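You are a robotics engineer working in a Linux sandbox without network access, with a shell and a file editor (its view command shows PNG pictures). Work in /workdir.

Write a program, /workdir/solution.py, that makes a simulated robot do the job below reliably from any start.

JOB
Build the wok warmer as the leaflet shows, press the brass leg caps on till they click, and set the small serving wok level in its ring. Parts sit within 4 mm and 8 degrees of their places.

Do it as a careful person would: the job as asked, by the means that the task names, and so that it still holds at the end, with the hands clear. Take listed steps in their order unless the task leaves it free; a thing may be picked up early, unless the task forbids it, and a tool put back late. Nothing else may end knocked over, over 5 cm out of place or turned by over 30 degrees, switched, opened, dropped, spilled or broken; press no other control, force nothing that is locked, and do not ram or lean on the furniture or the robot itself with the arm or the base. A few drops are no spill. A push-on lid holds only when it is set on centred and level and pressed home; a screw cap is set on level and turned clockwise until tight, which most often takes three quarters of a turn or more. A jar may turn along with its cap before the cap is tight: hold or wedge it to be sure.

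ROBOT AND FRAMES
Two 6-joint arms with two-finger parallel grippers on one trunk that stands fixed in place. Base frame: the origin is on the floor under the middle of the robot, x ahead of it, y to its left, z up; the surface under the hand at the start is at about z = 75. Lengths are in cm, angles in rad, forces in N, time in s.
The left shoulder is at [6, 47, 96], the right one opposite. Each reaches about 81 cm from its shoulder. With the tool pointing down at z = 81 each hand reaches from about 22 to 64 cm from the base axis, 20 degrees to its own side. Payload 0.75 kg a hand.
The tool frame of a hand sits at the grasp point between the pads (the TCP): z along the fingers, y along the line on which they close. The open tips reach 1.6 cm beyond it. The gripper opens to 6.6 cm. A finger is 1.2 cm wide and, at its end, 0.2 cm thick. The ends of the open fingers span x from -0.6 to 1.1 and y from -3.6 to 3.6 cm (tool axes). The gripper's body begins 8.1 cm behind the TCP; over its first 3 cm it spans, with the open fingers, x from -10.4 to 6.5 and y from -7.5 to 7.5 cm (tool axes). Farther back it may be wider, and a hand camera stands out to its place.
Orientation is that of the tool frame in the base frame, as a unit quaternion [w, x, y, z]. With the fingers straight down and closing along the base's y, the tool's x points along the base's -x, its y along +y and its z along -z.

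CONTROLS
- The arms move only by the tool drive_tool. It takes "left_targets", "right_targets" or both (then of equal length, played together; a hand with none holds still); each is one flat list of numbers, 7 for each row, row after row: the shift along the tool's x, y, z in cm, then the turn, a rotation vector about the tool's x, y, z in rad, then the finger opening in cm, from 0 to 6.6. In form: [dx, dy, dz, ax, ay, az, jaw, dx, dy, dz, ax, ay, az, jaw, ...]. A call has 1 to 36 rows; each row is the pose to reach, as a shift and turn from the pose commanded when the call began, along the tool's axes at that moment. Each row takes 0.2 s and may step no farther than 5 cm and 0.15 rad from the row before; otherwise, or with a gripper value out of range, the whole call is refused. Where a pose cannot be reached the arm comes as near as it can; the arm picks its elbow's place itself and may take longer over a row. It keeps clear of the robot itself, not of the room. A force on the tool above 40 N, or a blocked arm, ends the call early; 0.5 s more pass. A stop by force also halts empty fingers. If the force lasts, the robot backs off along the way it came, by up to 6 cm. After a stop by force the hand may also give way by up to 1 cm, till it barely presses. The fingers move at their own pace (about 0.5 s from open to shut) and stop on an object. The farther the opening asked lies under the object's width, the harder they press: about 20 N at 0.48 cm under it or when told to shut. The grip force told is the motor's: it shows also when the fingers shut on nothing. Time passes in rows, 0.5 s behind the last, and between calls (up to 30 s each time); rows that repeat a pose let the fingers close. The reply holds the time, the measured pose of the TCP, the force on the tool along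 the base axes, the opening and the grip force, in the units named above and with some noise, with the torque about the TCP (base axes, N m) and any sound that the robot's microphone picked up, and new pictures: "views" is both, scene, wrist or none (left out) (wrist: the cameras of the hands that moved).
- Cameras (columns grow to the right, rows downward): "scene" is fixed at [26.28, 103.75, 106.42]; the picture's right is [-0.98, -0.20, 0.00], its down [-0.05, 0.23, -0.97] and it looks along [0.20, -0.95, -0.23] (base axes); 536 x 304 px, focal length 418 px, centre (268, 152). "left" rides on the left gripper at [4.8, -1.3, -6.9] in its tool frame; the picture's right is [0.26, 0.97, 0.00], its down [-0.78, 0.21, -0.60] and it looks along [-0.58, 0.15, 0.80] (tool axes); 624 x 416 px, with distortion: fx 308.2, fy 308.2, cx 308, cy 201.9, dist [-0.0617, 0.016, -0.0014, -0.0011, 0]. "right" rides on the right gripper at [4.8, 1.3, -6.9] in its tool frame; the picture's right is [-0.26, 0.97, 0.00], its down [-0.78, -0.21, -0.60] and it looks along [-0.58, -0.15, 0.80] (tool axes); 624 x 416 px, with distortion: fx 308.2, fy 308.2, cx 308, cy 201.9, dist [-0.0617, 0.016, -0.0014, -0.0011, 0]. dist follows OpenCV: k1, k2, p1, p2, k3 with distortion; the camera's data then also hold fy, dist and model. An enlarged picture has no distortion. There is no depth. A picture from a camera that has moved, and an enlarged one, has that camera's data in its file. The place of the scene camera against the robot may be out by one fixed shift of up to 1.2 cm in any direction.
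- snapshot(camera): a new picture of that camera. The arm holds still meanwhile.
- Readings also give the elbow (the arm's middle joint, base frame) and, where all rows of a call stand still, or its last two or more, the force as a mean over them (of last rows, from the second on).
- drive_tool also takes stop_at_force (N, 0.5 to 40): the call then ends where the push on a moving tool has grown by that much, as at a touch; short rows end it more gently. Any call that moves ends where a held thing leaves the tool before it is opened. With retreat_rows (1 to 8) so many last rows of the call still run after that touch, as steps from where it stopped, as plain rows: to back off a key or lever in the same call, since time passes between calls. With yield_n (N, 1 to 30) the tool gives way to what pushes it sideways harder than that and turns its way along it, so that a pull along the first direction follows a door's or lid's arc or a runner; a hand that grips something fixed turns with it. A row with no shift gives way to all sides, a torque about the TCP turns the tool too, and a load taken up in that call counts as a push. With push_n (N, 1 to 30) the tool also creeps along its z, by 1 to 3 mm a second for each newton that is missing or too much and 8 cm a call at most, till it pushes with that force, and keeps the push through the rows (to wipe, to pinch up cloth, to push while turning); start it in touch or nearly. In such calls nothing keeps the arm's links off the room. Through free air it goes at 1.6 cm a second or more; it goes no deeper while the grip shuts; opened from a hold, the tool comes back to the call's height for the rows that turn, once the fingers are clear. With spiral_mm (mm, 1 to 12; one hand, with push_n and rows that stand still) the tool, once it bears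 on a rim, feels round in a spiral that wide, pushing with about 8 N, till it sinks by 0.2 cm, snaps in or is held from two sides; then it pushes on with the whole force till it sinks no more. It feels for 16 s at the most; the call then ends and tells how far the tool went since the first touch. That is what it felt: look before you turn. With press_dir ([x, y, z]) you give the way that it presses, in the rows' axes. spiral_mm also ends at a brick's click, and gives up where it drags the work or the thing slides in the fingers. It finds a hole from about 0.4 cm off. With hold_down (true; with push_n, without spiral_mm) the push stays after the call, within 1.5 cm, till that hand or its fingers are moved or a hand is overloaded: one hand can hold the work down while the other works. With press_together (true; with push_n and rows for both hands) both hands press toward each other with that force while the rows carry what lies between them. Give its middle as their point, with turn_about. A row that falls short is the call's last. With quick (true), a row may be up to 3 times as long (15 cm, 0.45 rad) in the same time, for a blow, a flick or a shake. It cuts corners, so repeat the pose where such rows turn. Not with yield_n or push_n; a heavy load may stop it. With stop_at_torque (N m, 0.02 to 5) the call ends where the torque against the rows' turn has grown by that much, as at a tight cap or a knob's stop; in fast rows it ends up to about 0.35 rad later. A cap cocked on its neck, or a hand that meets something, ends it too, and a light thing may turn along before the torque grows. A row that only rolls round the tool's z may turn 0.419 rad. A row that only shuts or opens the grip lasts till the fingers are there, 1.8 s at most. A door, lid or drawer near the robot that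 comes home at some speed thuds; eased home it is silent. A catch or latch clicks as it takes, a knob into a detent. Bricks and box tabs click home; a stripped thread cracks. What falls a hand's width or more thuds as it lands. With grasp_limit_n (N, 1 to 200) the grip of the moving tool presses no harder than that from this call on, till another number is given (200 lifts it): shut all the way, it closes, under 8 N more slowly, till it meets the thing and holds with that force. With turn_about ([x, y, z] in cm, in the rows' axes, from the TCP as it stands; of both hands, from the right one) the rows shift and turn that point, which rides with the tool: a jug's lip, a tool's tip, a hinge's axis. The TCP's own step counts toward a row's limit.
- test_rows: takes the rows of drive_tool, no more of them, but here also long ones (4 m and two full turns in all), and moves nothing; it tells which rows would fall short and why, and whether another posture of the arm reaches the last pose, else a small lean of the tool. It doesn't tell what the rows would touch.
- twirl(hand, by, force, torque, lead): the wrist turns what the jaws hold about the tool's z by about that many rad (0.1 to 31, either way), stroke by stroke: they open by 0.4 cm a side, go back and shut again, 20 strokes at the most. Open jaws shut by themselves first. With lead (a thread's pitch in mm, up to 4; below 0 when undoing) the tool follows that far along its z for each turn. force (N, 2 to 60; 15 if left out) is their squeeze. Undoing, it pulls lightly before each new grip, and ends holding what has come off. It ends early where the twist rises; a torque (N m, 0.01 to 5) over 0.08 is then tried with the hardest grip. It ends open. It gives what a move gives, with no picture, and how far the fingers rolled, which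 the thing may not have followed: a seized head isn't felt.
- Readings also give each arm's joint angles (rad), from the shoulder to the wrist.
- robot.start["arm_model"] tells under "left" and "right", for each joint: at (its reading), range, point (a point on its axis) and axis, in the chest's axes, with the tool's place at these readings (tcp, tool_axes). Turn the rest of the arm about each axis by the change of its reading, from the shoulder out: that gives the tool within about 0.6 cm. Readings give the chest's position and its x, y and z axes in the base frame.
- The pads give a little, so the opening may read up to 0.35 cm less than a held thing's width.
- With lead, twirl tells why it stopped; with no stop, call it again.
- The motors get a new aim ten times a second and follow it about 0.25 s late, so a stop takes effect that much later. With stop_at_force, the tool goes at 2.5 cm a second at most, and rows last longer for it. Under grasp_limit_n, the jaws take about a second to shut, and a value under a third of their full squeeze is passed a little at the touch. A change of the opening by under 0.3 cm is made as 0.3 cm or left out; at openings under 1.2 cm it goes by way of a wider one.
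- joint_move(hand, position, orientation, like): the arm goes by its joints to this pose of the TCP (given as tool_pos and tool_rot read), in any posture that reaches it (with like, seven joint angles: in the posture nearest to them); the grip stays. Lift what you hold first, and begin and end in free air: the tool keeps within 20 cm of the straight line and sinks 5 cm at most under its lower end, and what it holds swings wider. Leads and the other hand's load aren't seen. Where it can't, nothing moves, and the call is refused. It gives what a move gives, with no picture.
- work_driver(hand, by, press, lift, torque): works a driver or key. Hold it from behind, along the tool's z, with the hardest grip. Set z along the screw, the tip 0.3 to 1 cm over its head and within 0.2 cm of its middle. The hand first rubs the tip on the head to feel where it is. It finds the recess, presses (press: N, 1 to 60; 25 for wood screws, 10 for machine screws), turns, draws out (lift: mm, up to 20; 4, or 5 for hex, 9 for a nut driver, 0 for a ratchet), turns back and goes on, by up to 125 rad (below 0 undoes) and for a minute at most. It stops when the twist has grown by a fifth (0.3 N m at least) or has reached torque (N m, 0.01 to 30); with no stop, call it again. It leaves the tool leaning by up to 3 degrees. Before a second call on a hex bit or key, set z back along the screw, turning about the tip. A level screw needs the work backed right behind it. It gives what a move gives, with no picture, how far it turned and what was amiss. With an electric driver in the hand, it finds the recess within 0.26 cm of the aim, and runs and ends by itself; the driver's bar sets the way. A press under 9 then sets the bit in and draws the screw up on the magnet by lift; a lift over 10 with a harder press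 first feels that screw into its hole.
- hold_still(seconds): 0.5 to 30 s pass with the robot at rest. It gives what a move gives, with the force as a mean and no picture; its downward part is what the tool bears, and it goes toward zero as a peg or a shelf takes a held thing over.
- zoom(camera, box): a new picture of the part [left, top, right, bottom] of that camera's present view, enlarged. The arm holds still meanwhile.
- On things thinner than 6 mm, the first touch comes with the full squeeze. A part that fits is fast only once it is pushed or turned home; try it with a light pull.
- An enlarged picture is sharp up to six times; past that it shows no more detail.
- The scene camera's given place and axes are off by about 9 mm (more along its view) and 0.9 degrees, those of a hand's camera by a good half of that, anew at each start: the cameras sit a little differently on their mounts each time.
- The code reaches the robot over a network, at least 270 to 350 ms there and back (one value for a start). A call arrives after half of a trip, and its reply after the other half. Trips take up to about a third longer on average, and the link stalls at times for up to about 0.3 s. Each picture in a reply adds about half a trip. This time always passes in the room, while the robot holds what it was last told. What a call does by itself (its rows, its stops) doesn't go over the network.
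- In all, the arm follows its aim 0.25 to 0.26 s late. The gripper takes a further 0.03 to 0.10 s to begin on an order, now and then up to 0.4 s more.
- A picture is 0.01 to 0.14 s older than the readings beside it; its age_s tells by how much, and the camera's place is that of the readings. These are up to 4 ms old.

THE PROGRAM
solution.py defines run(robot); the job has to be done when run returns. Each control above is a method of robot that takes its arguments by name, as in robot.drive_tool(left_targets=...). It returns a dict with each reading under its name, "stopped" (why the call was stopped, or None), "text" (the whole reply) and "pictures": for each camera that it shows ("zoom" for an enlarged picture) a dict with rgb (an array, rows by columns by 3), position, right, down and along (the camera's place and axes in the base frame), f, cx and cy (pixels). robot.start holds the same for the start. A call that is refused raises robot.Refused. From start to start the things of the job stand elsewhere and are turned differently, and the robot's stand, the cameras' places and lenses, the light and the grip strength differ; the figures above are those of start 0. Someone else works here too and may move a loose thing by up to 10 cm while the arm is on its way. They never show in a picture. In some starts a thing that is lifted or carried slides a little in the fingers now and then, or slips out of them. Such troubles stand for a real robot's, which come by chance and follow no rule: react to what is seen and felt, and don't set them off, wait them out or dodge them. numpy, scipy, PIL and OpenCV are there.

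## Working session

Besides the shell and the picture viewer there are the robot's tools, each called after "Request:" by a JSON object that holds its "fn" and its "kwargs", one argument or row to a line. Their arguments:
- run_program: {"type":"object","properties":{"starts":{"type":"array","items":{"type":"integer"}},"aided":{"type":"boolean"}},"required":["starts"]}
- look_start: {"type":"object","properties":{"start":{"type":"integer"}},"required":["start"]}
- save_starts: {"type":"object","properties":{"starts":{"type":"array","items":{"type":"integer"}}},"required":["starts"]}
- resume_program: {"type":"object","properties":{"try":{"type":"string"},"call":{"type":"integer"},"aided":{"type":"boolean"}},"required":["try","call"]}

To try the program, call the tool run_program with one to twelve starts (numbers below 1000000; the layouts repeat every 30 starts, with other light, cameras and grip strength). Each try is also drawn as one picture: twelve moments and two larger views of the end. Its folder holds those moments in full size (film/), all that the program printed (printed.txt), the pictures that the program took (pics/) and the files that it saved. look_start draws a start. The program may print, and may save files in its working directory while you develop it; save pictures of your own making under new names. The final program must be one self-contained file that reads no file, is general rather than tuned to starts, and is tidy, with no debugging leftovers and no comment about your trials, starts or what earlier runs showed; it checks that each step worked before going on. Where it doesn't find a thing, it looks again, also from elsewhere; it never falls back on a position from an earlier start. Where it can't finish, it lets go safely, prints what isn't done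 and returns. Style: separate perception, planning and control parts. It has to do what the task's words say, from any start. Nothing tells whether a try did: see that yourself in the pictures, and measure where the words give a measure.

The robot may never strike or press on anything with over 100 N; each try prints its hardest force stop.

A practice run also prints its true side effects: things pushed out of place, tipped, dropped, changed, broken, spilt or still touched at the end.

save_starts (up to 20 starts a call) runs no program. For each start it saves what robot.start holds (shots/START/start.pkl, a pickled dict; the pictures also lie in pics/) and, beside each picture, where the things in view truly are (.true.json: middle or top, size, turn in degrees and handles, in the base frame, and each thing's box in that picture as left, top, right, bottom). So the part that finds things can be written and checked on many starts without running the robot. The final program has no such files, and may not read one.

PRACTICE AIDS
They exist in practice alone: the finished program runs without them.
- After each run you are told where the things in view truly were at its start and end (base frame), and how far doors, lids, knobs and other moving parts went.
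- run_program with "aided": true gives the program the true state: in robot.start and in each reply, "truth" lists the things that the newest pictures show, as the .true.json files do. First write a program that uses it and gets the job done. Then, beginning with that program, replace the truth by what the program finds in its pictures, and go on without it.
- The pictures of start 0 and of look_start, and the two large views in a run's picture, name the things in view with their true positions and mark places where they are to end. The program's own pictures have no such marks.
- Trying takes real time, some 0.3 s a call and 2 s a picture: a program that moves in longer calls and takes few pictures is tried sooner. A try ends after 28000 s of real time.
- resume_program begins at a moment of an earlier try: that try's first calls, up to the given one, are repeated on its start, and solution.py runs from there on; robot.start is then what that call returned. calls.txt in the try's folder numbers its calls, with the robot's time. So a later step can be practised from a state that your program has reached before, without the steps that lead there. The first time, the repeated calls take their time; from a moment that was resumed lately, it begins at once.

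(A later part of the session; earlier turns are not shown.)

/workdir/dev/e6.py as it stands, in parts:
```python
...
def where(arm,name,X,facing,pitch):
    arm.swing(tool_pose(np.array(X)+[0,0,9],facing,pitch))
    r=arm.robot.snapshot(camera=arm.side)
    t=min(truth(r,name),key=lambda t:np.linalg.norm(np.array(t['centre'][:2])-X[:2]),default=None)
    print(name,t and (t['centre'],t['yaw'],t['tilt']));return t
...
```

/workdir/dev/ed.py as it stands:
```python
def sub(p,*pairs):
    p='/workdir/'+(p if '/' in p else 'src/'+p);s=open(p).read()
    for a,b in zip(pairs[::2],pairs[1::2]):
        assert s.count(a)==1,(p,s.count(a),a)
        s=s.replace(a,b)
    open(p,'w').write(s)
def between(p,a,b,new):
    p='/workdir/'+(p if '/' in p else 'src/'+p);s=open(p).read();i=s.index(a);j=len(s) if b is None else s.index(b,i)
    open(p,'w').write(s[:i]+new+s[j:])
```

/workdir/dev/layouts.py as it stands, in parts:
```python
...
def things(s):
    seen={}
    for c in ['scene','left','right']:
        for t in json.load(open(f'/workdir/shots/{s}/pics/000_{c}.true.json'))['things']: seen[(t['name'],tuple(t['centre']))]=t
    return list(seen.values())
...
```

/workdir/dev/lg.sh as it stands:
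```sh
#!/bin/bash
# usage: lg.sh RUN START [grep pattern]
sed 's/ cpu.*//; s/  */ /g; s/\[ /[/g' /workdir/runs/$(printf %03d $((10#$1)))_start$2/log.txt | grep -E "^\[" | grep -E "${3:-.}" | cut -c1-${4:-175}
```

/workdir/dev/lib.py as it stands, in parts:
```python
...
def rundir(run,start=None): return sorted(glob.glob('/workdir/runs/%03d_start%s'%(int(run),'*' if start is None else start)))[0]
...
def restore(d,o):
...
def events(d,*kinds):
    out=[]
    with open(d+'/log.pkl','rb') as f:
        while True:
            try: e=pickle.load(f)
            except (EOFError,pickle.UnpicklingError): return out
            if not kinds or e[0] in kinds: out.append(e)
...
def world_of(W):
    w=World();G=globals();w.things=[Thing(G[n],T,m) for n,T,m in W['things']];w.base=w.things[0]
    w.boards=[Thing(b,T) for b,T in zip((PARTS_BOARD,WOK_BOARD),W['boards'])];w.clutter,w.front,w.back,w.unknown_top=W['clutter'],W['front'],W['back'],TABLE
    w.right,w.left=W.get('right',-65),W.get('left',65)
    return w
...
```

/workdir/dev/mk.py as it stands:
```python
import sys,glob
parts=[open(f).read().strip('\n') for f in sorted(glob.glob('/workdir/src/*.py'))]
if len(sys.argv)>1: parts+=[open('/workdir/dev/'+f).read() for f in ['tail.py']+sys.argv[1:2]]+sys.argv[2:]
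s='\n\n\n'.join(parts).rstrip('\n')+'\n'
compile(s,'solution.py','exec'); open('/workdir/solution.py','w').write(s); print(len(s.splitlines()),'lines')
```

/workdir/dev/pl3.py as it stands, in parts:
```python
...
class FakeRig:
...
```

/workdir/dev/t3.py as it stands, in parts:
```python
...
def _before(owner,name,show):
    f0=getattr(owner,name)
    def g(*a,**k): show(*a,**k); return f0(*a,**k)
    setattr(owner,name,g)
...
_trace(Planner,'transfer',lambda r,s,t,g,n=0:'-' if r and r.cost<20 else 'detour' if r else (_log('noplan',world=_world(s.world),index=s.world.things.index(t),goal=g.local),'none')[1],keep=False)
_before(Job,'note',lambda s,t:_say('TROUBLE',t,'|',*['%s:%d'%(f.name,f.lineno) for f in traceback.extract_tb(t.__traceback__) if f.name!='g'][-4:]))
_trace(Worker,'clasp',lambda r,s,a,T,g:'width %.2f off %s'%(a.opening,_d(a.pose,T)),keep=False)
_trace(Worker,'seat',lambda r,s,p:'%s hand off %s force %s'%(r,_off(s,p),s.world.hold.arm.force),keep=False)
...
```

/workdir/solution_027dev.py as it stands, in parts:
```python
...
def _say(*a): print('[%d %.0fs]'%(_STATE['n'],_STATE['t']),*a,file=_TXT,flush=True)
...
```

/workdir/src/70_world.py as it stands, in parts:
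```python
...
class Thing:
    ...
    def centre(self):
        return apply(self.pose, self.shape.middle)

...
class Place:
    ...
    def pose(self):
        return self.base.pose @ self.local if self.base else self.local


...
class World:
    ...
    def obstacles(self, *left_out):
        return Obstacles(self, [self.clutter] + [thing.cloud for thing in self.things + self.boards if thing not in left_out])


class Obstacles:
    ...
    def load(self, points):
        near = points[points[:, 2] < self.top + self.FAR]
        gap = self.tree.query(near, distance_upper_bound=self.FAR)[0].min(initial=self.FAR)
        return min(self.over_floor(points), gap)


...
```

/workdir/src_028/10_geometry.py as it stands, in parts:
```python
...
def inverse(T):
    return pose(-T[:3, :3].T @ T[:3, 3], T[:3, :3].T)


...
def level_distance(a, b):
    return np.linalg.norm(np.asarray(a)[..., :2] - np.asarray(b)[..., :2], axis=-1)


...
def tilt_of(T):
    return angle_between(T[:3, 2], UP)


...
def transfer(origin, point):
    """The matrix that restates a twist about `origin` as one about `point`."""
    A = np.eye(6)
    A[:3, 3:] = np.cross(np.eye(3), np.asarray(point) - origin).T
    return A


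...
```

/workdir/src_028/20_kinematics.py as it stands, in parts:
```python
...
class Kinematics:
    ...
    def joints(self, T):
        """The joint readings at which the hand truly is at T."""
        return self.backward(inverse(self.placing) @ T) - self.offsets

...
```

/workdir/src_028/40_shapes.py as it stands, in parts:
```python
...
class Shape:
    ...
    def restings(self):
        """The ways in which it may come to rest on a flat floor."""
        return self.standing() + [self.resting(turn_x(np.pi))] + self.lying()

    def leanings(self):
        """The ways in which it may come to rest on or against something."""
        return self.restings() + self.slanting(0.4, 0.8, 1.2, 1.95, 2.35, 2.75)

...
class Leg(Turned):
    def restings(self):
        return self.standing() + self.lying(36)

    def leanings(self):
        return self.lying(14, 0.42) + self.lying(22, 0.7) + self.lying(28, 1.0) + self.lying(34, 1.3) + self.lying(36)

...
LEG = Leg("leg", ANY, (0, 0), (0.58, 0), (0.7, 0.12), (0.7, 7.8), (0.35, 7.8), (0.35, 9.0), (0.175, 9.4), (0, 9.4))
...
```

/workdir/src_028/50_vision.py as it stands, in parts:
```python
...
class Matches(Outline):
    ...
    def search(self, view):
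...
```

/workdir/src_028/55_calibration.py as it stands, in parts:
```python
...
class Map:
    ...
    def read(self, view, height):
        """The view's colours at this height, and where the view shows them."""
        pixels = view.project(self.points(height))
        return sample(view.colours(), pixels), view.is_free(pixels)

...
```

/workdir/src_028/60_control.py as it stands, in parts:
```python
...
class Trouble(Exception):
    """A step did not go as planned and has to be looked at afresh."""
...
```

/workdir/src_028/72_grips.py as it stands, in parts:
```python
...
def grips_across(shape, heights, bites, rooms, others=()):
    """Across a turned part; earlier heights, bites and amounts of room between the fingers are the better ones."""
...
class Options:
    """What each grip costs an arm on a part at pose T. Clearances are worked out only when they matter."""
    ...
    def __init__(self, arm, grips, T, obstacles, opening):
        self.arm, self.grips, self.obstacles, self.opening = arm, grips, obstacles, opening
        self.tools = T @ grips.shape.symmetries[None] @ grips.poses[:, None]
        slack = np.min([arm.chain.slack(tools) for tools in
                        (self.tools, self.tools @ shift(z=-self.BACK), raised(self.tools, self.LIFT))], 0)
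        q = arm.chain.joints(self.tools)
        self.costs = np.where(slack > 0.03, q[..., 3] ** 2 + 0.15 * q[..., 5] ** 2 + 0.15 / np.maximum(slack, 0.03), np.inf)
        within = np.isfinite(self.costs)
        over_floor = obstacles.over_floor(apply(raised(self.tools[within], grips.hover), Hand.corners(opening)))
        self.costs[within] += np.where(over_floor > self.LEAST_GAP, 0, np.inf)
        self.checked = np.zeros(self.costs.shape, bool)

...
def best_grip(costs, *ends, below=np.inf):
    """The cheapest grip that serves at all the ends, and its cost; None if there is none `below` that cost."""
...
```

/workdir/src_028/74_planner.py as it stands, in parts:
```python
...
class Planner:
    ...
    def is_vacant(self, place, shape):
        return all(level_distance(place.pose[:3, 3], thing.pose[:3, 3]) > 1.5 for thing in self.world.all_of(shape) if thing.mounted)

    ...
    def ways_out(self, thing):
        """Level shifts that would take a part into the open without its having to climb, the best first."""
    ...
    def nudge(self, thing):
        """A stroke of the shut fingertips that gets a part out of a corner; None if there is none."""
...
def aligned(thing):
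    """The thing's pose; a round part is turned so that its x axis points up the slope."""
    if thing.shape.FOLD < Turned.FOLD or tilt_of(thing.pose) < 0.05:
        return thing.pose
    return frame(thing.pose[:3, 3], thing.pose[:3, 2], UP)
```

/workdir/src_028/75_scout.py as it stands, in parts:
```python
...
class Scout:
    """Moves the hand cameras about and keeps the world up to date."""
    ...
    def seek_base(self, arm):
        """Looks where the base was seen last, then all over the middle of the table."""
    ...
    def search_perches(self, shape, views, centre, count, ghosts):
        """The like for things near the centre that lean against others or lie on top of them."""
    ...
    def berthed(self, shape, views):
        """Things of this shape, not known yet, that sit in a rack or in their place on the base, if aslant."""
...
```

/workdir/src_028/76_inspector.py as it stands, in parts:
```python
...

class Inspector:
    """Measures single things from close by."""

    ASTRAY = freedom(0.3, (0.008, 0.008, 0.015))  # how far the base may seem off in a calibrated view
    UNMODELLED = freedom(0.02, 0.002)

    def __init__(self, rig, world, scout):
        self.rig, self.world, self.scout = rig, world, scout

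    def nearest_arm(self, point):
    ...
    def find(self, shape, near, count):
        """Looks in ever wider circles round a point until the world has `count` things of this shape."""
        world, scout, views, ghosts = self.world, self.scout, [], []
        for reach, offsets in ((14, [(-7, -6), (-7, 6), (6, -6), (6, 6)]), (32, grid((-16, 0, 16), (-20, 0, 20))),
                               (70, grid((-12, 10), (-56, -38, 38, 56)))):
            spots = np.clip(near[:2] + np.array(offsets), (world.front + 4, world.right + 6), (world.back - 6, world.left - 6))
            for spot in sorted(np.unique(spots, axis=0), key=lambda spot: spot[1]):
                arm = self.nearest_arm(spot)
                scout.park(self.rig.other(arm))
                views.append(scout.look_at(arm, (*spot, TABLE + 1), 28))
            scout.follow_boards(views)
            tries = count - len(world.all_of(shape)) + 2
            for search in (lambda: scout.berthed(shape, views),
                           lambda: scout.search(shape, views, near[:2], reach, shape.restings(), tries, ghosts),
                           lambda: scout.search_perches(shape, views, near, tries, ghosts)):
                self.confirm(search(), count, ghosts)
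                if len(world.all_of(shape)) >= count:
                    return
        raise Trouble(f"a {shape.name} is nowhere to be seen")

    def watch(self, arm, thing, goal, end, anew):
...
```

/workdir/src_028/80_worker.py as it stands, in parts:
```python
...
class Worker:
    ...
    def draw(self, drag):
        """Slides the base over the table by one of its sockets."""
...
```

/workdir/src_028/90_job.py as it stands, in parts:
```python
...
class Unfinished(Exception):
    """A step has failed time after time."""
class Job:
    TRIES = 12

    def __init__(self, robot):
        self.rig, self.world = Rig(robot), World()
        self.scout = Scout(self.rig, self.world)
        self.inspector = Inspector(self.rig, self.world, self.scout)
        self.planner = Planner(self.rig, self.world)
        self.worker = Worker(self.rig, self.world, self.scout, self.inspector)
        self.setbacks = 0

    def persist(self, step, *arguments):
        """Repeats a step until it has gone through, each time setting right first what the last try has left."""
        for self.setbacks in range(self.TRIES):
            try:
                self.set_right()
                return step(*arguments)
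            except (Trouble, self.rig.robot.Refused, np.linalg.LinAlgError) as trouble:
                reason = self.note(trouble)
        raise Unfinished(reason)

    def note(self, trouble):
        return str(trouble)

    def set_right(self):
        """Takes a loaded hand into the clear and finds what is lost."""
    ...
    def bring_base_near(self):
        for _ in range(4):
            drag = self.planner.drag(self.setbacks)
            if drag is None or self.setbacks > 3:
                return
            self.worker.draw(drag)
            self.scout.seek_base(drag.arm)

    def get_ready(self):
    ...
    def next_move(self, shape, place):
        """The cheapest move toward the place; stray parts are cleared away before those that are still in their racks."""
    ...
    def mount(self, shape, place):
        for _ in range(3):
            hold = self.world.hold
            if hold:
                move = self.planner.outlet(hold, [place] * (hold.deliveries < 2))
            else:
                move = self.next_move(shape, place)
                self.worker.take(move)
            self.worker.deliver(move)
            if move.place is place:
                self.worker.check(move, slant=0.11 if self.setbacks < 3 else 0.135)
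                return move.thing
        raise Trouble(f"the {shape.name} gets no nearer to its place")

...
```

```bash
cd /workdir/dev; cp -r ../src ../src_030; cat > _e.py <<'E'
from ed import *
sub('72_grips.py',
'''        self.costs = np.where(slack > 0.03, q[..., 3] ** 2 + 0.15 * q[..., 5] ** 2 + 0.15 / np.maximum(slack, 0.03), np.inf)
''','''        bobbing = 50 * np.maximum(0.75 - q[..., 2], 0) ** 2  # a nearly straight arm doesn't come to rest
        self.costs = np.where(slack > 0.03, q[..., 3] ** 2 + 0.15 * q[..., 5] ** 2 + 0.15 / np.maximum(slack, 0.03) + bobbing, np.inf)
''')
E
python _e.py; cat > _v.py <<'E'
exec(open('/workdir/dev/pl3.py').read().split("if __name__")[0])
np.set_printoptions(linewidth=200,suppress=True,precision=2)
out=pickle.load(open('/tmp/takes.pkl','rb'))
for d,n,e,q,*_ in out:
    if q.min()<.66:
        w=world_of(e['world']);t=w.things[e['index']];pl=Planner(FakeRig(events(d,'start')[0][2]['reply']),w)
        goal=e['end']@inverse(e['start'])@t.pose
        places=pl.places(t.shape);p=min(places,key=lambda p:np.linalg.norm(p.pose[:3,3]-goal[:3,3]))
        if np.linalg.norm(p.pose[:3,3]-goal[:3,3])>1.5: continue
        m=pl.transfer(t,p)
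        pit=lambda T:180-np.degrees(tilt_of(T))
        print(os.path.basename(d),n,t.shape.name,e['side'],q,'%.0f/%.0f'%(pit(e['start']),pit(e['end'])),'->',m and (m.arm.side,m.arm.chain.joints(np.array([m.start,m.end]))[:,[2,4]].T.ravel(),'%.0f/%.0f cost %.1f'%(pit(m.start),pit(m.end),m.cost)))
E
time python _v.py
```

```text
025_start43 256 wind plate right [1.56 0.51] 30/30 -> ('right', array([1.65, 0.67, 0.56, 1.16]), '40/40 cost 5.5')
025_start43 773 leg right [0.65 1.3 ] 13/75 -> ('right', array([0.65, 1.3 , 1.53, 1.23]), '13/75 cost 8.8')
025_start43 924 leg cap right [1.39 0.58] 11/10 -> ('right', array([1.54, 0.99, 0.62, 1.  ]), '21/20 cost 2.6')
025_start43 950 leg cap right [1.38 0.58] 10/10 -> ('right', array([1.52, 0.99, 0.68, 1.  ]), '20/20 cost 2.6')
025_start44 272 wind plate right [1.46 0.52] 30/30 -> ('right', array([1.6 , 0.65, 0.46, 1.27]), '40/40 cost 5.6')
025_start44 297 wind plate right [1.44 0.52] 28/30 -> ('right', array([1.58, 0.65, 0.48, 1.27]), '38/40 cost 5.3')
025_start44 698 leg cap right [1.68 0.64] 21/20 -> ('right', array([1.67, 0.64, 0.49, 1.16]), '21/20 cost 3.8')
025_start46 1057 leg right [0.59 1.57] 20/20 -> ('right', array([0.98, 1.31, 0.74, 1.12]), '30/30 cost 2.1')
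025_start46 1083 leg right [0.64 1.54] 15/90 -> ('right', array([0.65, 1.54, 1.15, 1.49]), '15/90 cost 10.8')
025_start49 292 wind plate right [1.52 0.63] 30/30 -> ('right', array([1.55, 0.67, 0.53, 1.15]), '40/40 cost 4.9')
025_start49 319 wind plate right [1.47 0.63] 27/30 -> ('right', array([1.5 , 0.67, 0.55, 1.15]), '37/40 cost 4.5')
025_start49 802 leg cap right [1.6 0.6] 11/10 -> ('right', array([1.72, 1.01, 0.56, 0.98]), '21/20 cost 3.2')
025_start49 829 leg cap right [1.48 0.6 ] 11/10 -> ('right', array([1.66, 1.01, 0.48, 0.98]), '21/20 cost 3.0')
026_start50 238 wind plate right [1.5  0.58] 30/30 -> ('right', array([1.57, 0.68, 0.57, 1.18]), '40/40 cost 4.9')
026_start50 569 leg right [0.64 1.63] 20/20 -> ('right', array([1.01, 1.51, 0.72, 0.93]), '30/30 cost 2.1')
026_start51 248 wind plate right [1.66 0.62] 40/40 -> ('right', array([1.7 , 0.68, 0.57, 1.18]), '40/40 cost 6.8')
026_start55 647 leg cap right [1.63 0.65] 21/20 -> ('right', array([1.64, 0.65, 0.5 , 1.15]), '21/20 cost 3.7')
026_start57 281 wind plate right [1.5  0.66] 30/30 -> ('right', array([1.5 , 0.66, 0.65, 1.2 ]), '30/30 cost 3.5')
026_start61 241 flame collar right [2.28 0.61] 0/0 -> ('right', array([2.13, 0.87, 0.8 , 1.24]), '10/10 cost 3.4')
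026_start61 280 wind plate right [1.56 0.61] 30/30 -> ('right', array([1.63, 0.7 , 0.54, 1.19]), '40/40 cost 4.8')
027_start62 276 wind plate right [1.32 0.64] 30/30 -> ('right', array([1.37, 0.76, 0.75, 0.97]), '30/30 cost 3.1')
027_start63 223 flame collar right [2.02 0.63] 10/10 -> ('right', array([1.81, 1.02, 0.92, 0.87]), '20/20 cost 3.2')
027_start63 262 wind plate right [1.53 0.64] 40/40 -> ('right', array([1.53, 0.64, 0.57, 1.11]), '40/40 cost 6.2')
027_start63 359 wind plate right [1.58 0.54] 30/30 -> ('right', array([1.63, 0.66, 0.53, 1.1 ]), '30/30 cost 4.2')
027_start64 278 wind plate right [1.56 0.57] 40/40 -> ('right', array([1.56, 0.57, 0.59, 1.24]), '40/40 cost 13.0')
027_start64 619 leg cap right [1.48 0.59] 31/30 -> ('right', array([1.37, 0.97, 0.98, 0.59]), '41/40 cost 4.7')
027_start65 940 wok left [1.69 0.66] 27/26 -> ('left', array([1.76, 1.54, 0.53, 0.65]), '26/26 cost 2.1')
027_start67 254 wind plate right [1.64 0.65] 40/40 -> ('right', array([1.64, 0.65, 0.57, 1.24]), '40/40 cost 6.5')
027_start67 659 leg cap right [1.48 0.63] 11/10 -> ('right', array([1.67, 0.97, 0.48, 1.04]), '21/20 cost 3.0')
027_start68 282 wind plate right [1.51 0.57] 20/20 -> ('right', array([1.65, 0.71, 0.55, 1.27]), '30/30 cost 3.2')
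027_start82 293 wind plate left [0.64 2.2 ] 40/40 -> ('left', array([0.64, 2.2 , 1.06, 0.3 ]), '40/40 cost 12.4')
027_start82 373 wind plate right [1.47 0.59] 20/20 -> ('right', array([1.62, 0.94, 0.58, 0.82]), '30/30 cost 2.2')
027_start82 390 wind plate right [1.56 0.59] 20/20 -> ('right', array([1.69, 0.94, 0.48, 0.82]), '30/30 cost 2.3')
027_start82 714 leg cap left [0.65 2.04] 22/20 -> ('left', array([0.85, 1.66, 0.8 , 1.24]), '31/30 cost 4.6')
027_start83 359 wind plate right [1.67 0.63] 40/40 -> ('right', array([1.71, 0.73, 0.61, 0.92]), '50/50 cost 7.5')
027_start84 721 leg cap right [1.83 0.61] 40/40 -> ('right', array([1.83, 0.77, 1.29, 0.69]), '40/40 cost 5.1')
027_start84 842 leg cap right [1.51 0.62] 11/10 -> ('right', array([1.69, 0.99, 0.48, 1.02]), '21/20 cost 3.1')
027_start86 260 wind plate right [1.58 0.59] 30/30 -> ('right', array([1.65, 0.71, 0.57, 1.1 ]), '40/40 cost 5.3')
027_start86 378 leg right [1.07 0.62] 30/30 -> ('right', array([1.24, 0.97, 0.49, 0.54]), '40/40 cost 2.4')
027_start86 454 leg right [1.08 0.62] 30/30 -> ('right', array([1.25, 0.97, 0.49, 0.54]), '40/40 cost 2.4')
027_start86 679 leg cap right [1.45 0.62] 31/30 -> ('right', array([1.37, 0.99, 0.89, 0.58]), '40/40 cost 4.7')
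030_start69 294 wind plate right [1.48 0.58] 30/30 -> ('right', array([1.55, 0.69, 0.57, 1.15]), '40/40 cost 4.7')
030_start69 784 leg cap right [1.77 0.64] 11/10 -> ('right', array([1.77, 0.64, 0.63, 1.34]), '11/10 cost 3.3')
030_start73 264 wind plate right [1.7  0.59] 40/40 -> ('right', array([1.72, 0.62, 0.57, 1.24]), '40/40 cost 8.1')
030_start74 247 wind plate right [1.52 0.56] 30/30 -> ('right', array([1.6 , 0.66, 0.46, 1.23]), '40/40 cost 5.5')
030_start76 119 burner holder right [1.87 0.65] 12/10 -> ('right', array([1.8 , 1.02, 0.76, 0.84]), '19/20 cost 2.5')
030_start76 157 fuel cell right [1.94 0.63] 9/10 -> ('right', array([1.97, 1.02, 0.65, 0.87]), '19/20 cost 2.5')
030_start76 198 flame collar right [1.89 0.63] 8/10 -> ('right', array([1.77, 1.02, 1.  , 0.88]), '18/20 cost 3.8')
030_start76 261 wind plate right [1.25 0.64] 20/20 -> ('right', array([1.4 , 0.96, 0.71, 0.82]), '30/30 cost 2.1')
030_start76 384 leg right [0.98 0.53] 30/30 -> ('right', array([1.16, 0.92, 0.55, 0.56]), '40/40 cost 2.2')
030_start76 550 leg right [1.2  0.53] 30/30 -> ('right', array([1.29, 0.92, 0.62, 0.56]), '40/40 cost 2.5')
030_start76 587 leg right [1.33 0.64] 20/20 -> ('right', array([1.53, 1.01, 0.48, 0.72]), '30/30 cost 1.6')
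030_start77 222 flame collar right [2.13 0.62] 0/0 -> ('right', array([2.21, 1.02, 0.54, 1.06]), '10/10 cost 3.0')
real	0m59.594s
user	0m57.479s
sys	0m1.295s
```

```bash
cd /workdir/dev; grep -l "nowhere" ../runs/02[4-9]_*/log.txt ../runs/030_*/log.txt | xargs grep -c nowhere; cat > _v.py <<'E'
exec(open('/workdir/dev/np.py').read().split("if __name__=='__main__':\n  ims")[0])
np.set_printoptions(linewidth=200,suppress=True,precision=2)
d=rundir(30,76);st=events(d,'start')[0][2]['reply']
for k,n,e in events(d,'study'):
    if n in (445,485,1489):
        w=world_of(e['world']);t=w.things[e['index']];pl=Planner(FakeRig(st),w)
        t.pose=e['fits'][0]['pose']
        print(n,P(t.pose),t.centre,t.pose[:3,2],e['fits'][0]['support'])
        goal=[p for p in pl.places(LEG) if pl.is_vacant(p,LEG)][0]
        t0=time.process_time();m=pl.transfer(t,goal);print(m and (m.arm.side,m.cost),time.process_time()-t0)
        m=pl.nudge(t);print(m and (m.arm.side,m.start[:3,3],m.end[:3,3]),time.process_time()-t0)
E
time python _v.py
```

```text
../runs/025_start42/log.txt:6
../runs/025_start43/log.txt:5
../runs/025_start45/log.txt:5
../runs/025_start47/log.txt:7
../runs/026_start51/log.txt:1
../runs/030_start76/log.txt:10
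445 xyz [45.79  9.31 77.31] tilt 93.1 yaw 172.4 [45.17  4.66 77.06] [-0.13 -0.99 -0.05] 0.4722832371690562
None 8.285386837999999
('left', array([46.44, 10.16, 79.36]), array([44.8 ,  7.77, 79.36])) 13.628435176
485 xyz [44.86  0.14 77.38] tilt 90.5 yaw 177.8 [45.04  4.83 77.33] [ 0.04  1.   -0.01] 0.45973341325062883
('left', np.float64(15.227052003096908)) 10.528177517000001
('left', array([44.91,  9.79, 79.43]), array([43.91,  7.58, 79.43])) 17.311519585
1489 xyz [44.35  9.36 76.63] tilt 90.3 yaw 1.2 [44.45  4.66 76.61] [ 0.02 -1.   -0.  ] 0.5325426640699122
None 2.146874750000002
None 5.043506648000005
real	0m35.926s
user	0m37.207s
sys	0m0.323s
```

```bash
cd /workdir/dev; ./lg.sh 026 51 'FIND|nowhere|search|study' 160 | head -40; cat > _v.py <<'E'
exec(open('/workdir/dev/pl3.py').read().split("if __name__")[0])
d=rundir(30,76);st=events(d,'start')[0][2]['reply']
for (k,n,e),reach in zip(events(d,'confirm')[:3],(14,32,70)):
    w=world_of(e['world']);sc=Scout.__new__(Scout);sc.world=w
    views=restore(d,e['views']);near=e['near']
    t0=time.process_time();sc.berthed(LEG,views);t1=time.process_time()
    sc.search(LEG,views,near[:2],reach,LEG.restings(),3,[]);t2=time.process_time()
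    if reach==14: sc.search_perches(LEG,views,near,3,[])
    t3=time.process_time()
    print(n,len(views),t1-t0,t2-t1,t3-t2,len(LEG.restings()),len(LEG.leanings()),flush=True)
E
time timeout 400 python _v.py
```

```text
[61 168s] search fuel cell [39.9 -21.1 77.5] t1
[61 168s] search flame collar [28.5 -32.6 76.1] t13
[61 168s] search burner holder [29.2 -12.6 77. ] t17
[74 230s] search wok ring [40.2 34.3 77.6] t0
[74 230s] search wok [60.7 33.3 78.7] t0
[74 230s] search leg cap [36.7 -13.1 76.3] t172 [42.3 -13.6 76.5] t15 [50.5 -24.7 76.5] t5 [40.5 -32.6 76.4] t10
[77 266s] study 0.91 moved [0.14 -0.05 -1.07 -178.26 0.07 -14.02] xyz [36.76 -13.12 75.92] tilt 1.1 yaw 0.0 | 
[79 278s] study 0.92 moved [-0.1 -0. 0.09 2.74 14.55 0.14] xyz [42.36 -13.65 75.91] tilt 0.9 yaw 0.1 | 
[81 283s] study 0.90 moved [-0.02 -0.09 0.08 -3.1 2.03 -0.04] xyz [50.56 -24.72 75.91] tilt 1.1 yaw -0.0 | 
[83 288s] study 0.91 moved [-0.08 -0.04 0.22 -11.88 4.32 118.48] xyz [40.54 -32.63 75.91] tilt 0.8 yaw 118.9 | 
[120 398s] study 0.62 moved [0.06 0.06 0.11 0.81 -1.15 0.26] xyz [29.63 -12.55 75.91] tilt 18.6 yaw -0.9 | 
[207 595s] study 0.75 moved [-0.01 0.1 0.23 2.32 -1.46 0.54] xyz [28.57 -32.5 75.73] tilt 14.5 yaw 0.0 | 
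[469 1170s] FIND leg [48.81 -6.77 84.96] 4
[478 1191s] search leg [34.2 7.3 76.7] t90 [48.2 -7.8 75.9] t89 [36.5 -0.6 77. ] t87
[483 1217s] study 0.42 moved [0. 0. 0. 0. 0. 0.] xyz [34.26 2.6 76.74] tilt 90.3 yaw -178.8 | 
[483 1217s] study rejected
[488 1231s] study 0.56 moved [0. 0. 0. 0. 0. 0.] xyz [52.89 -7.81 75.84] tilt 88.8 yaw -90.2 | 
[488 1231s] study rejected
[492 1242s] study 0.44 moved [1.28 -0.04 -0.02 -0.06 2.76 0.47] xyz [42.49 -0.53 76.68] tilt 83.9 yaw -87.9 | 
[492 1242s] study rejected
[492 1242s] search_perches leg [38.4 2.3 84.1] t43 [37.4 -2.7 85.6] t37 [34.4 -2.3 85.3] t38
[497 1285s] study 0.36 moved [0. 0. 0. 0. 0. 0.] xyz [40.97 4.25 80.71] tilt 43.0 yaw -50.5 | 
[497 1285s] study rejected
[502 1299s] study 0.40 moved [-1.76 -0.31 0.68 1.94 7.79 4.11] xyz [38.15 -1.71 82.5 ] tilt 31.3 yaw -49.1 | 
[502 1299s] study rejected
[506 1309s] study 0.41 moved [0. 0. 0. 0. 0. 0.] xyz [34.71 0.56 81.61] tilt 38.3 yaw -2.4 | 
[506 1309s] study rejected
[525 1352s] search leg [38.9 22.6 75.7] t102 [59.1 21.6 76.3] t91 [30.1 -27.9 75.8] t97
[529 1393s] study 0.39 moved [1.7 0.03 -0.12 0.38 9.69 0.86] xyz [45.15 22.32 76.51] tilt 92.1 yaw -92.4 | 
[529 1393s] study rejected
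[533 1402s] study 0.41 moved [-7.61 0.45 -0.13 8.7 178.5 1.05] xyz [56.21 21.77 76.25] tilt 87.4 yaw -92.5 | 
[533 1402s] study rejected
[538 1414s] study 0.43 moved [0. 0. 0. 0. 0. 0.] xyz [30.05 -23.24 76.36] tilt 96.6 yaw 0.5 | 
[538 1414s] study rejected
[538 1414s] search_perches leg [39.6 -2.8 81.4] t93 [37.8 0.5 82. ] t56 [39. 5. 80.6] t76
[542 1454s] study 0.57 moved [0. 0. 0. 0. 0. 0.] xyz [44.32 -2.79 81.61] tilt 93.0 yaw -90.4 | 
[542 1454s] study rejected
[547 1474s] study 0.40 moved [0. 0. 0. 0. 0. 0.] xyz [40.04 3.7 79.41] tilt 56.2 yaw -36.2 | 
[547 1474s] study rejected
[551 1486s] study 0.43 moved [0. 0. 0. 0. 0. 0.] xyz [40.66 0.75 79.46] tilt 76.5 yaw -158.7 | 
435 4 4.4430124289999995 21.754495123 74.094445369 37 134
481 13 7.267805947999989 155.890671476 1.2889999993603851e-05 37 134
real	6m40.026s
user	6m36.788s
sys	0m1.260s
```

```bash
cd /workdir/dev; cat > _v.py <<'E'
exec(open('/workdir/dev/np.py').read().split("if __name__=='__main__':\n  ims")[0])
np.set_printoptions(linewidth=200,suppress=True,precision=2)
d=rundir(30,76);st=events(d,'start')[0][2]['reply']
for k,n,e in events(d,'study'):
    if n in (1489,):
        w=world_of(e['world']);t=w.things[e['index']];pl=Planner(FakeRig(st),w)
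        t.pose=e['fits'][0]['pose']
        print([(o.shape.name,o.centre.round(1)) for o in w.things if o.mounted])
        ob=w.obstacles(t)
        for hs in((2.0,),(1.4,),(0.9,),(0.5,)):
          for G in grips_across(LEG,hs,(0.9,0.3,0.15),(1.8,0.8,0.5)):
            print(hs,G.opening,[best_grip(G.costs,Options(a,G,aligned(t),ob,G.opening))[1] for a in pl.rig.arms])
        print([x.round(1) for x in pl.ways_out(t)])
E
time python _v.py; grep -n "class Leg" -A22 ../src/40_shapes.py; grep -n "^LEG" -A6 ../src/40_shapes.py
```

```text
[('base', array([40.4,  4.9, 76.1])), ('fuel cell', array([40.4,  4.9, 78. ])), ('flame collar', array([40.4,  4.9, 79.4])), ('burner holder', array([40.4,  4.9, 77.3])), ('wind plate', array([39.4, -0.8, 78.8])), ('wind plate', array([34.7,  5.9, 78.8])), ('wind plate', array([46.1,  3.9, 78.8])), ('leg', array([35.9, 11.3, 80.7])), ('leg', array([44.9, -1.5, 80.7])), ('leg', array([46.8,  9.4, 80.7]))]
(2.0,) 3.2 [inf, inf]
(2.0,) 2.2 [inf, inf]
(2.0,) 1.9 [inf, inf]
(1.4,) 3.2 [inf, inf]
(1.4,) 2.2 [inf, inf]
(1.4,) 1.9 [inf, inf]
(0.9,) 3.2 [inf, inf]
(0.9,) 2.2 [inf, inf]
(0.9,) 1.9 [inf, inf]
(0.5,) 3.2 [inf, inf]
(0.5,) 2.2 [inf, inf]
(0.5,) 1.9 [inf, inf]
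[array([-0.7,  6. ,  0. ]), array([0.3, 5.5, 0. ]), array([0.5, 1.9, 0. ])]
82:class Leg(Turned):
83-    def restings(self):
84-        return self.standing() + self.lying(36)
85-
86-    def leanings(self):
87-        return self.lying(14, 0.42) + self.lying(22, 0.7) + self.lying(28, 1.0) + self.lying(34, 1.3) + self.lying(36)
88-
89-    def lookalikes(self):
90-        return super().lookalikes() + [shift(z=-1.6) @ turn_x(np.pi), shift(z=-1.3), shift(z=1.3)]
91-
92-
93-class Cell(Turned):
94-    DOT = 0.825
95-
96-    def outline(self, eye):
97-        dot = edges(*circle(self.DOT, 16, (0, 0, self.height)), -BLUE)
98-        return np.vstack([super().outline(eye), dot[:len(dot) * int(eye[2] > self.height)]])
99-
100-
101-class Cap(Turned):
102-    def lookalikes(self):
103-        tilts = ((0, 1), (0.5, 6), (1.05, 9), (np.pi / 2, 12), (2.1, 9), (2.6, 6), (np.pi, 1))
104-        return [turned @ turn_x(tilt) for tilt, count in tilts for turned in turns_about_z(count)]
285:LEG = Leg("leg", ANY, (0, 0), (0.58, 0), (0.7, 0.12), (0.7, 7.8), (0.35, 7.8), (0.35, 9.0), (0.175, 9.4), (0, 9.4))
286-CAP = Cap("leg cap", BRASS, (0.49, 0), (0.8, 0), (0.8, 1.09), (0.69, 1.26), (0.5, 1.36), (0, 1.39), (0, 1.1), (0.4, 1.1), (0.4, 0.15))
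287-RING = Ring("wok ring", DARK, (5.2, 0), (8.9, 0), (8.9, 0.55), (5.2, 0.55))
288-WOK = Wok("wok", ANY, (0, 0), (3.3, 0), (5.08, 0.8), (6.25, 1.8), (7.2, 3.0), (7.9, 4.2), (8.32, 5.39),
289-          (7.65, 4.3), (6.95, 3.15), (6.0, 2.0), (4.88, 1.03), (3.2, 0.28), (0, 0.28))
290-
291-RACKS = {PLATE: [shift(5, y, Board.THICKNESS) for y in (-7, 0, 7)], LEG: [shift(14, y, Board.THICKNESS) for y in (-9, -3, 3, 9)]}
real	0m2.886s
user	0m2.709s
sys	0m0.207s
```

```bash
cd /workdir/dev; cat > _e.py <<'E'
from ed import *
sub('76_inspector.py',
'''class Inspector:
''','''class Missing(Trouble):
    """A search of the whole table has not turned up a part."""


class Inspector:
''',
'''        raise Trouble(f"a {shape.name} is nowhere to be seen")
''','''        raise Missing(f"a {shape.name} is nowhere to be seen")
''')
sub('90_job.py',
'''    TRIES = 12
''','''    TRIES, SEARCHES = 12, 3
''',
'''        self.setbacks = 0

''','''        self.setbacks, self.drawn_to = 0, None

''',
'''        for self.setbacks in range(self.TRIES):
            try:
                self.set_right()
                return step(*arguments)
            except (Trouble, self.rig.robot.Refused, np.linalg.LinAlgError) as trouble:
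                reason = self.note(trouble)
        raise Unfinished(reason)

    def note(self, trouble):
        return str(trouble)
''','''        searches = 0
        for self.setbacks in range(self.TRIES):
            try:
                self.set_right()
                return step(*arguments)
            except (Trouble, self.rig.robot.Refused, np.linalg.LinAlgError) as trouble:
                reason, searches = str(trouble), searches + isinstance(trouble, Missing)
            if searches == self.SEARCHES:
                break
        raise Unfinished(reason)
''',
'''        for _ in range(4):
            drag = self.planner.drag(self.setbacks)
            if drag is None or self.setbacks > 3:
                return
            self.worker.draw(drag)
            self.scout.seek_base(drag.arm)
''','''        """Draws the base to where both arms work well, and again if it has been pushed away from there."""
        base = self.world.base
        if self.drawn_to is not None and level_distance(base.centre, self.drawn_to) < 2.5:
            return
        for _ in range(4):
            drag = self.planner.drag(self.setbacks)
            if drag is None or self.setbacks > 3:
                break
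            self.worker.draw(drag)
            self.scout.seek_base(drag.arm)
        self.drawn_to = base.centre
''',
'''            else:
                move = self.next_move(shape, place)
''','''            else:
                self.bring_base_near()
                move = self.next_move(shape, place)
''')
sub('dev/t3.py',
'''_before(Job,'note',lambda s,t:_say('TROUBLE',t,'|',*['%s:%d'%(f.name,f.lineno) for f in traceback.extract_tb(t.__traceback__) if f.name!='g'][-4:]))
''','''def _noted(f):
    def g(*a):
        try: return f(*a)
        except Exception as t:
            _say('TROUBLE',t,'|',*['%s:%d'%(f.name,f.lineno) for f in traceback.extract_tb(t.__traceback__) if f.name!='g'][-4:]); raise
    return g
_persist=Job.persist; Job.persist=lambda s,step,*a:_persist(s,_noted(step),*a); Job.set_right=_noted(Job.set_right)
''')
E
python _e.py; cat t3.py chaos.py > t4.py; ./lg.sh 030 112 'DRAW|TROUBLE|STATE|add' 150 | awk -F'[][ ]' '$2<=150' | cut -c1-170 | tail -22; ls ../runs/030_start112/state*
```

```text
[14 42s] add left surprise 1.0 sup 0.61 seen 1.00 base xyz [54.93 17.65 75. ] tilt 0.0 yaw -23.1
[17 50s] add left surprise 0.4 sup 0.74 seen 0.84 base xyz [54.93 17.66 75. ] tilt 0.0 yaw -23.1
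[19 57s] add left surprise 0.6 sup 0.63 seen 0.82 base xyz [54.91 17.68 75. ] tilt 0.0 yaw -23.1
[21 63s] add left surprise 0.8 sup 0.71 seen 0.78 base xyz [54.92 17.67 75. ] tilt 0.0 yaw -23.1
[24 74s] add right surprise inf sup 0.66 seen 0.89 base xyz [52.91 18.05 75. ] tilt 0.0 yaw -110.3
[26 79s] add right surprise 1.5 sup 0.63 seen 0.73 base xyz [52.79 18.13 75. ] tilt 0.0 yaw -110.6
[28 82s] add right surprise 2.4 sup 0.70 seen 1.00 base xyz [52.91 17.46 75. ] tilt 0.0 yaw -113.2
[30 86s] add right surprise 0.6 sup 0.73 seen 0.74 base xyz [53.08 17.51 75. ] tilt 0.0 yaw -113.3
[32 92s] add right surprise 2.2 sup 0.67 seen 1.00 base xyz [52.8 17.96 75. ] tilt 0.0 yaw -112.6
[34 95s] add right surprise 1.0 sup 0.69 seen 0.73 base xyz [52.85 17.8 75. ] tilt 0.0 yaw -112.9
[37 102s] add left surprise 1.4 sup 0.73 seen 0.98 base xyz [54.24 17.02 75. ] tilt 0.0 yaw -113.9
[76 221s] DRAW left [-0.98 0.19 0. ] 14.0
[104 271s] add left surprise 139.8 sup 0.72 seen 0.92 base xyz [41.6 17.56 75. ] tilt 0.0 yaw -129.6
[104 271s] DRAW right [-0.76 -0.65 0. ] 6.999999999999998
[126 314s] add right surprise 64.6 sup 0.71 seen 0.95 base xyz [38.19 14.69 75. ] tilt 0.0 yaw -148.7
[129 323s] add left surprise 0.6 sup 0.74 seen 0.96 base xyz [38.18 14.61 75. ] tilt 0.0 yaw -148.8
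[132 331s] add right surprise 1.0 sup 0.76 seen 0.92 base xyz [38.17 14.58 75. ] tilt 0.0 yaw -148.8
[134 336s] add right surprise 1.8 sup 0.68 seen 0.81 base xyz [38.15 14.67 75. ] tilt 0.0 yaw -148.7
[138 348s] add right surprise 100.1 sup 0.64 seen 0.86 base xyz [47.32 16.68 75. ] tilt 0.0 yaw -150.1
[140 353s] add right surprise 0.4 sup 0.76 seen 0.73 base xyz [47.31 16.65 75. ] tilt 0.0 yaw -150.1
[142 358s] add right surprise 0.9 sup 0.72 seen 0.69 base xyz [47.32 16.62 75. ] tilt 0.0 yaw -150.2
[142 358s] STATE burner holder
../runs/030_start112/state_142.pkl
../runs/030_start112/state_183.pkl
../runs/030_start112/state_222.pkl
../runs/030_start112/state_281.pkl
../runs/030_start112/state_322.pkl
../runs/030_start112/state_361.pkl
../runs/030_start112/state_388.pkl
../runs/030_start112/state_414.pkl
../runs/030_start112/state_443.pkl
../runs/030_start112/state_473.pkl
../runs/030_start112/state_502.pkl
../runs/030_start112/state_533.pkl
../runs/030_start112/state_544.pkl
../runs/030_start112/state_571.pkl
../runs/030_start112/state_600.pkl
../runs/030_start112/state_629.pkl
../runs/030_start112/state_660.pkl
```

```bash
cd /workdir; python dev/mk.py t3.py && python -c "import ast;ast.parse(open('solution.py').read())" && rm -rf src_031 && cp -r src src_031; df -h /workdir | tail -1
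```

```text
3014 lines
/dev/vda        252G  9.9G   72G  13% /
```

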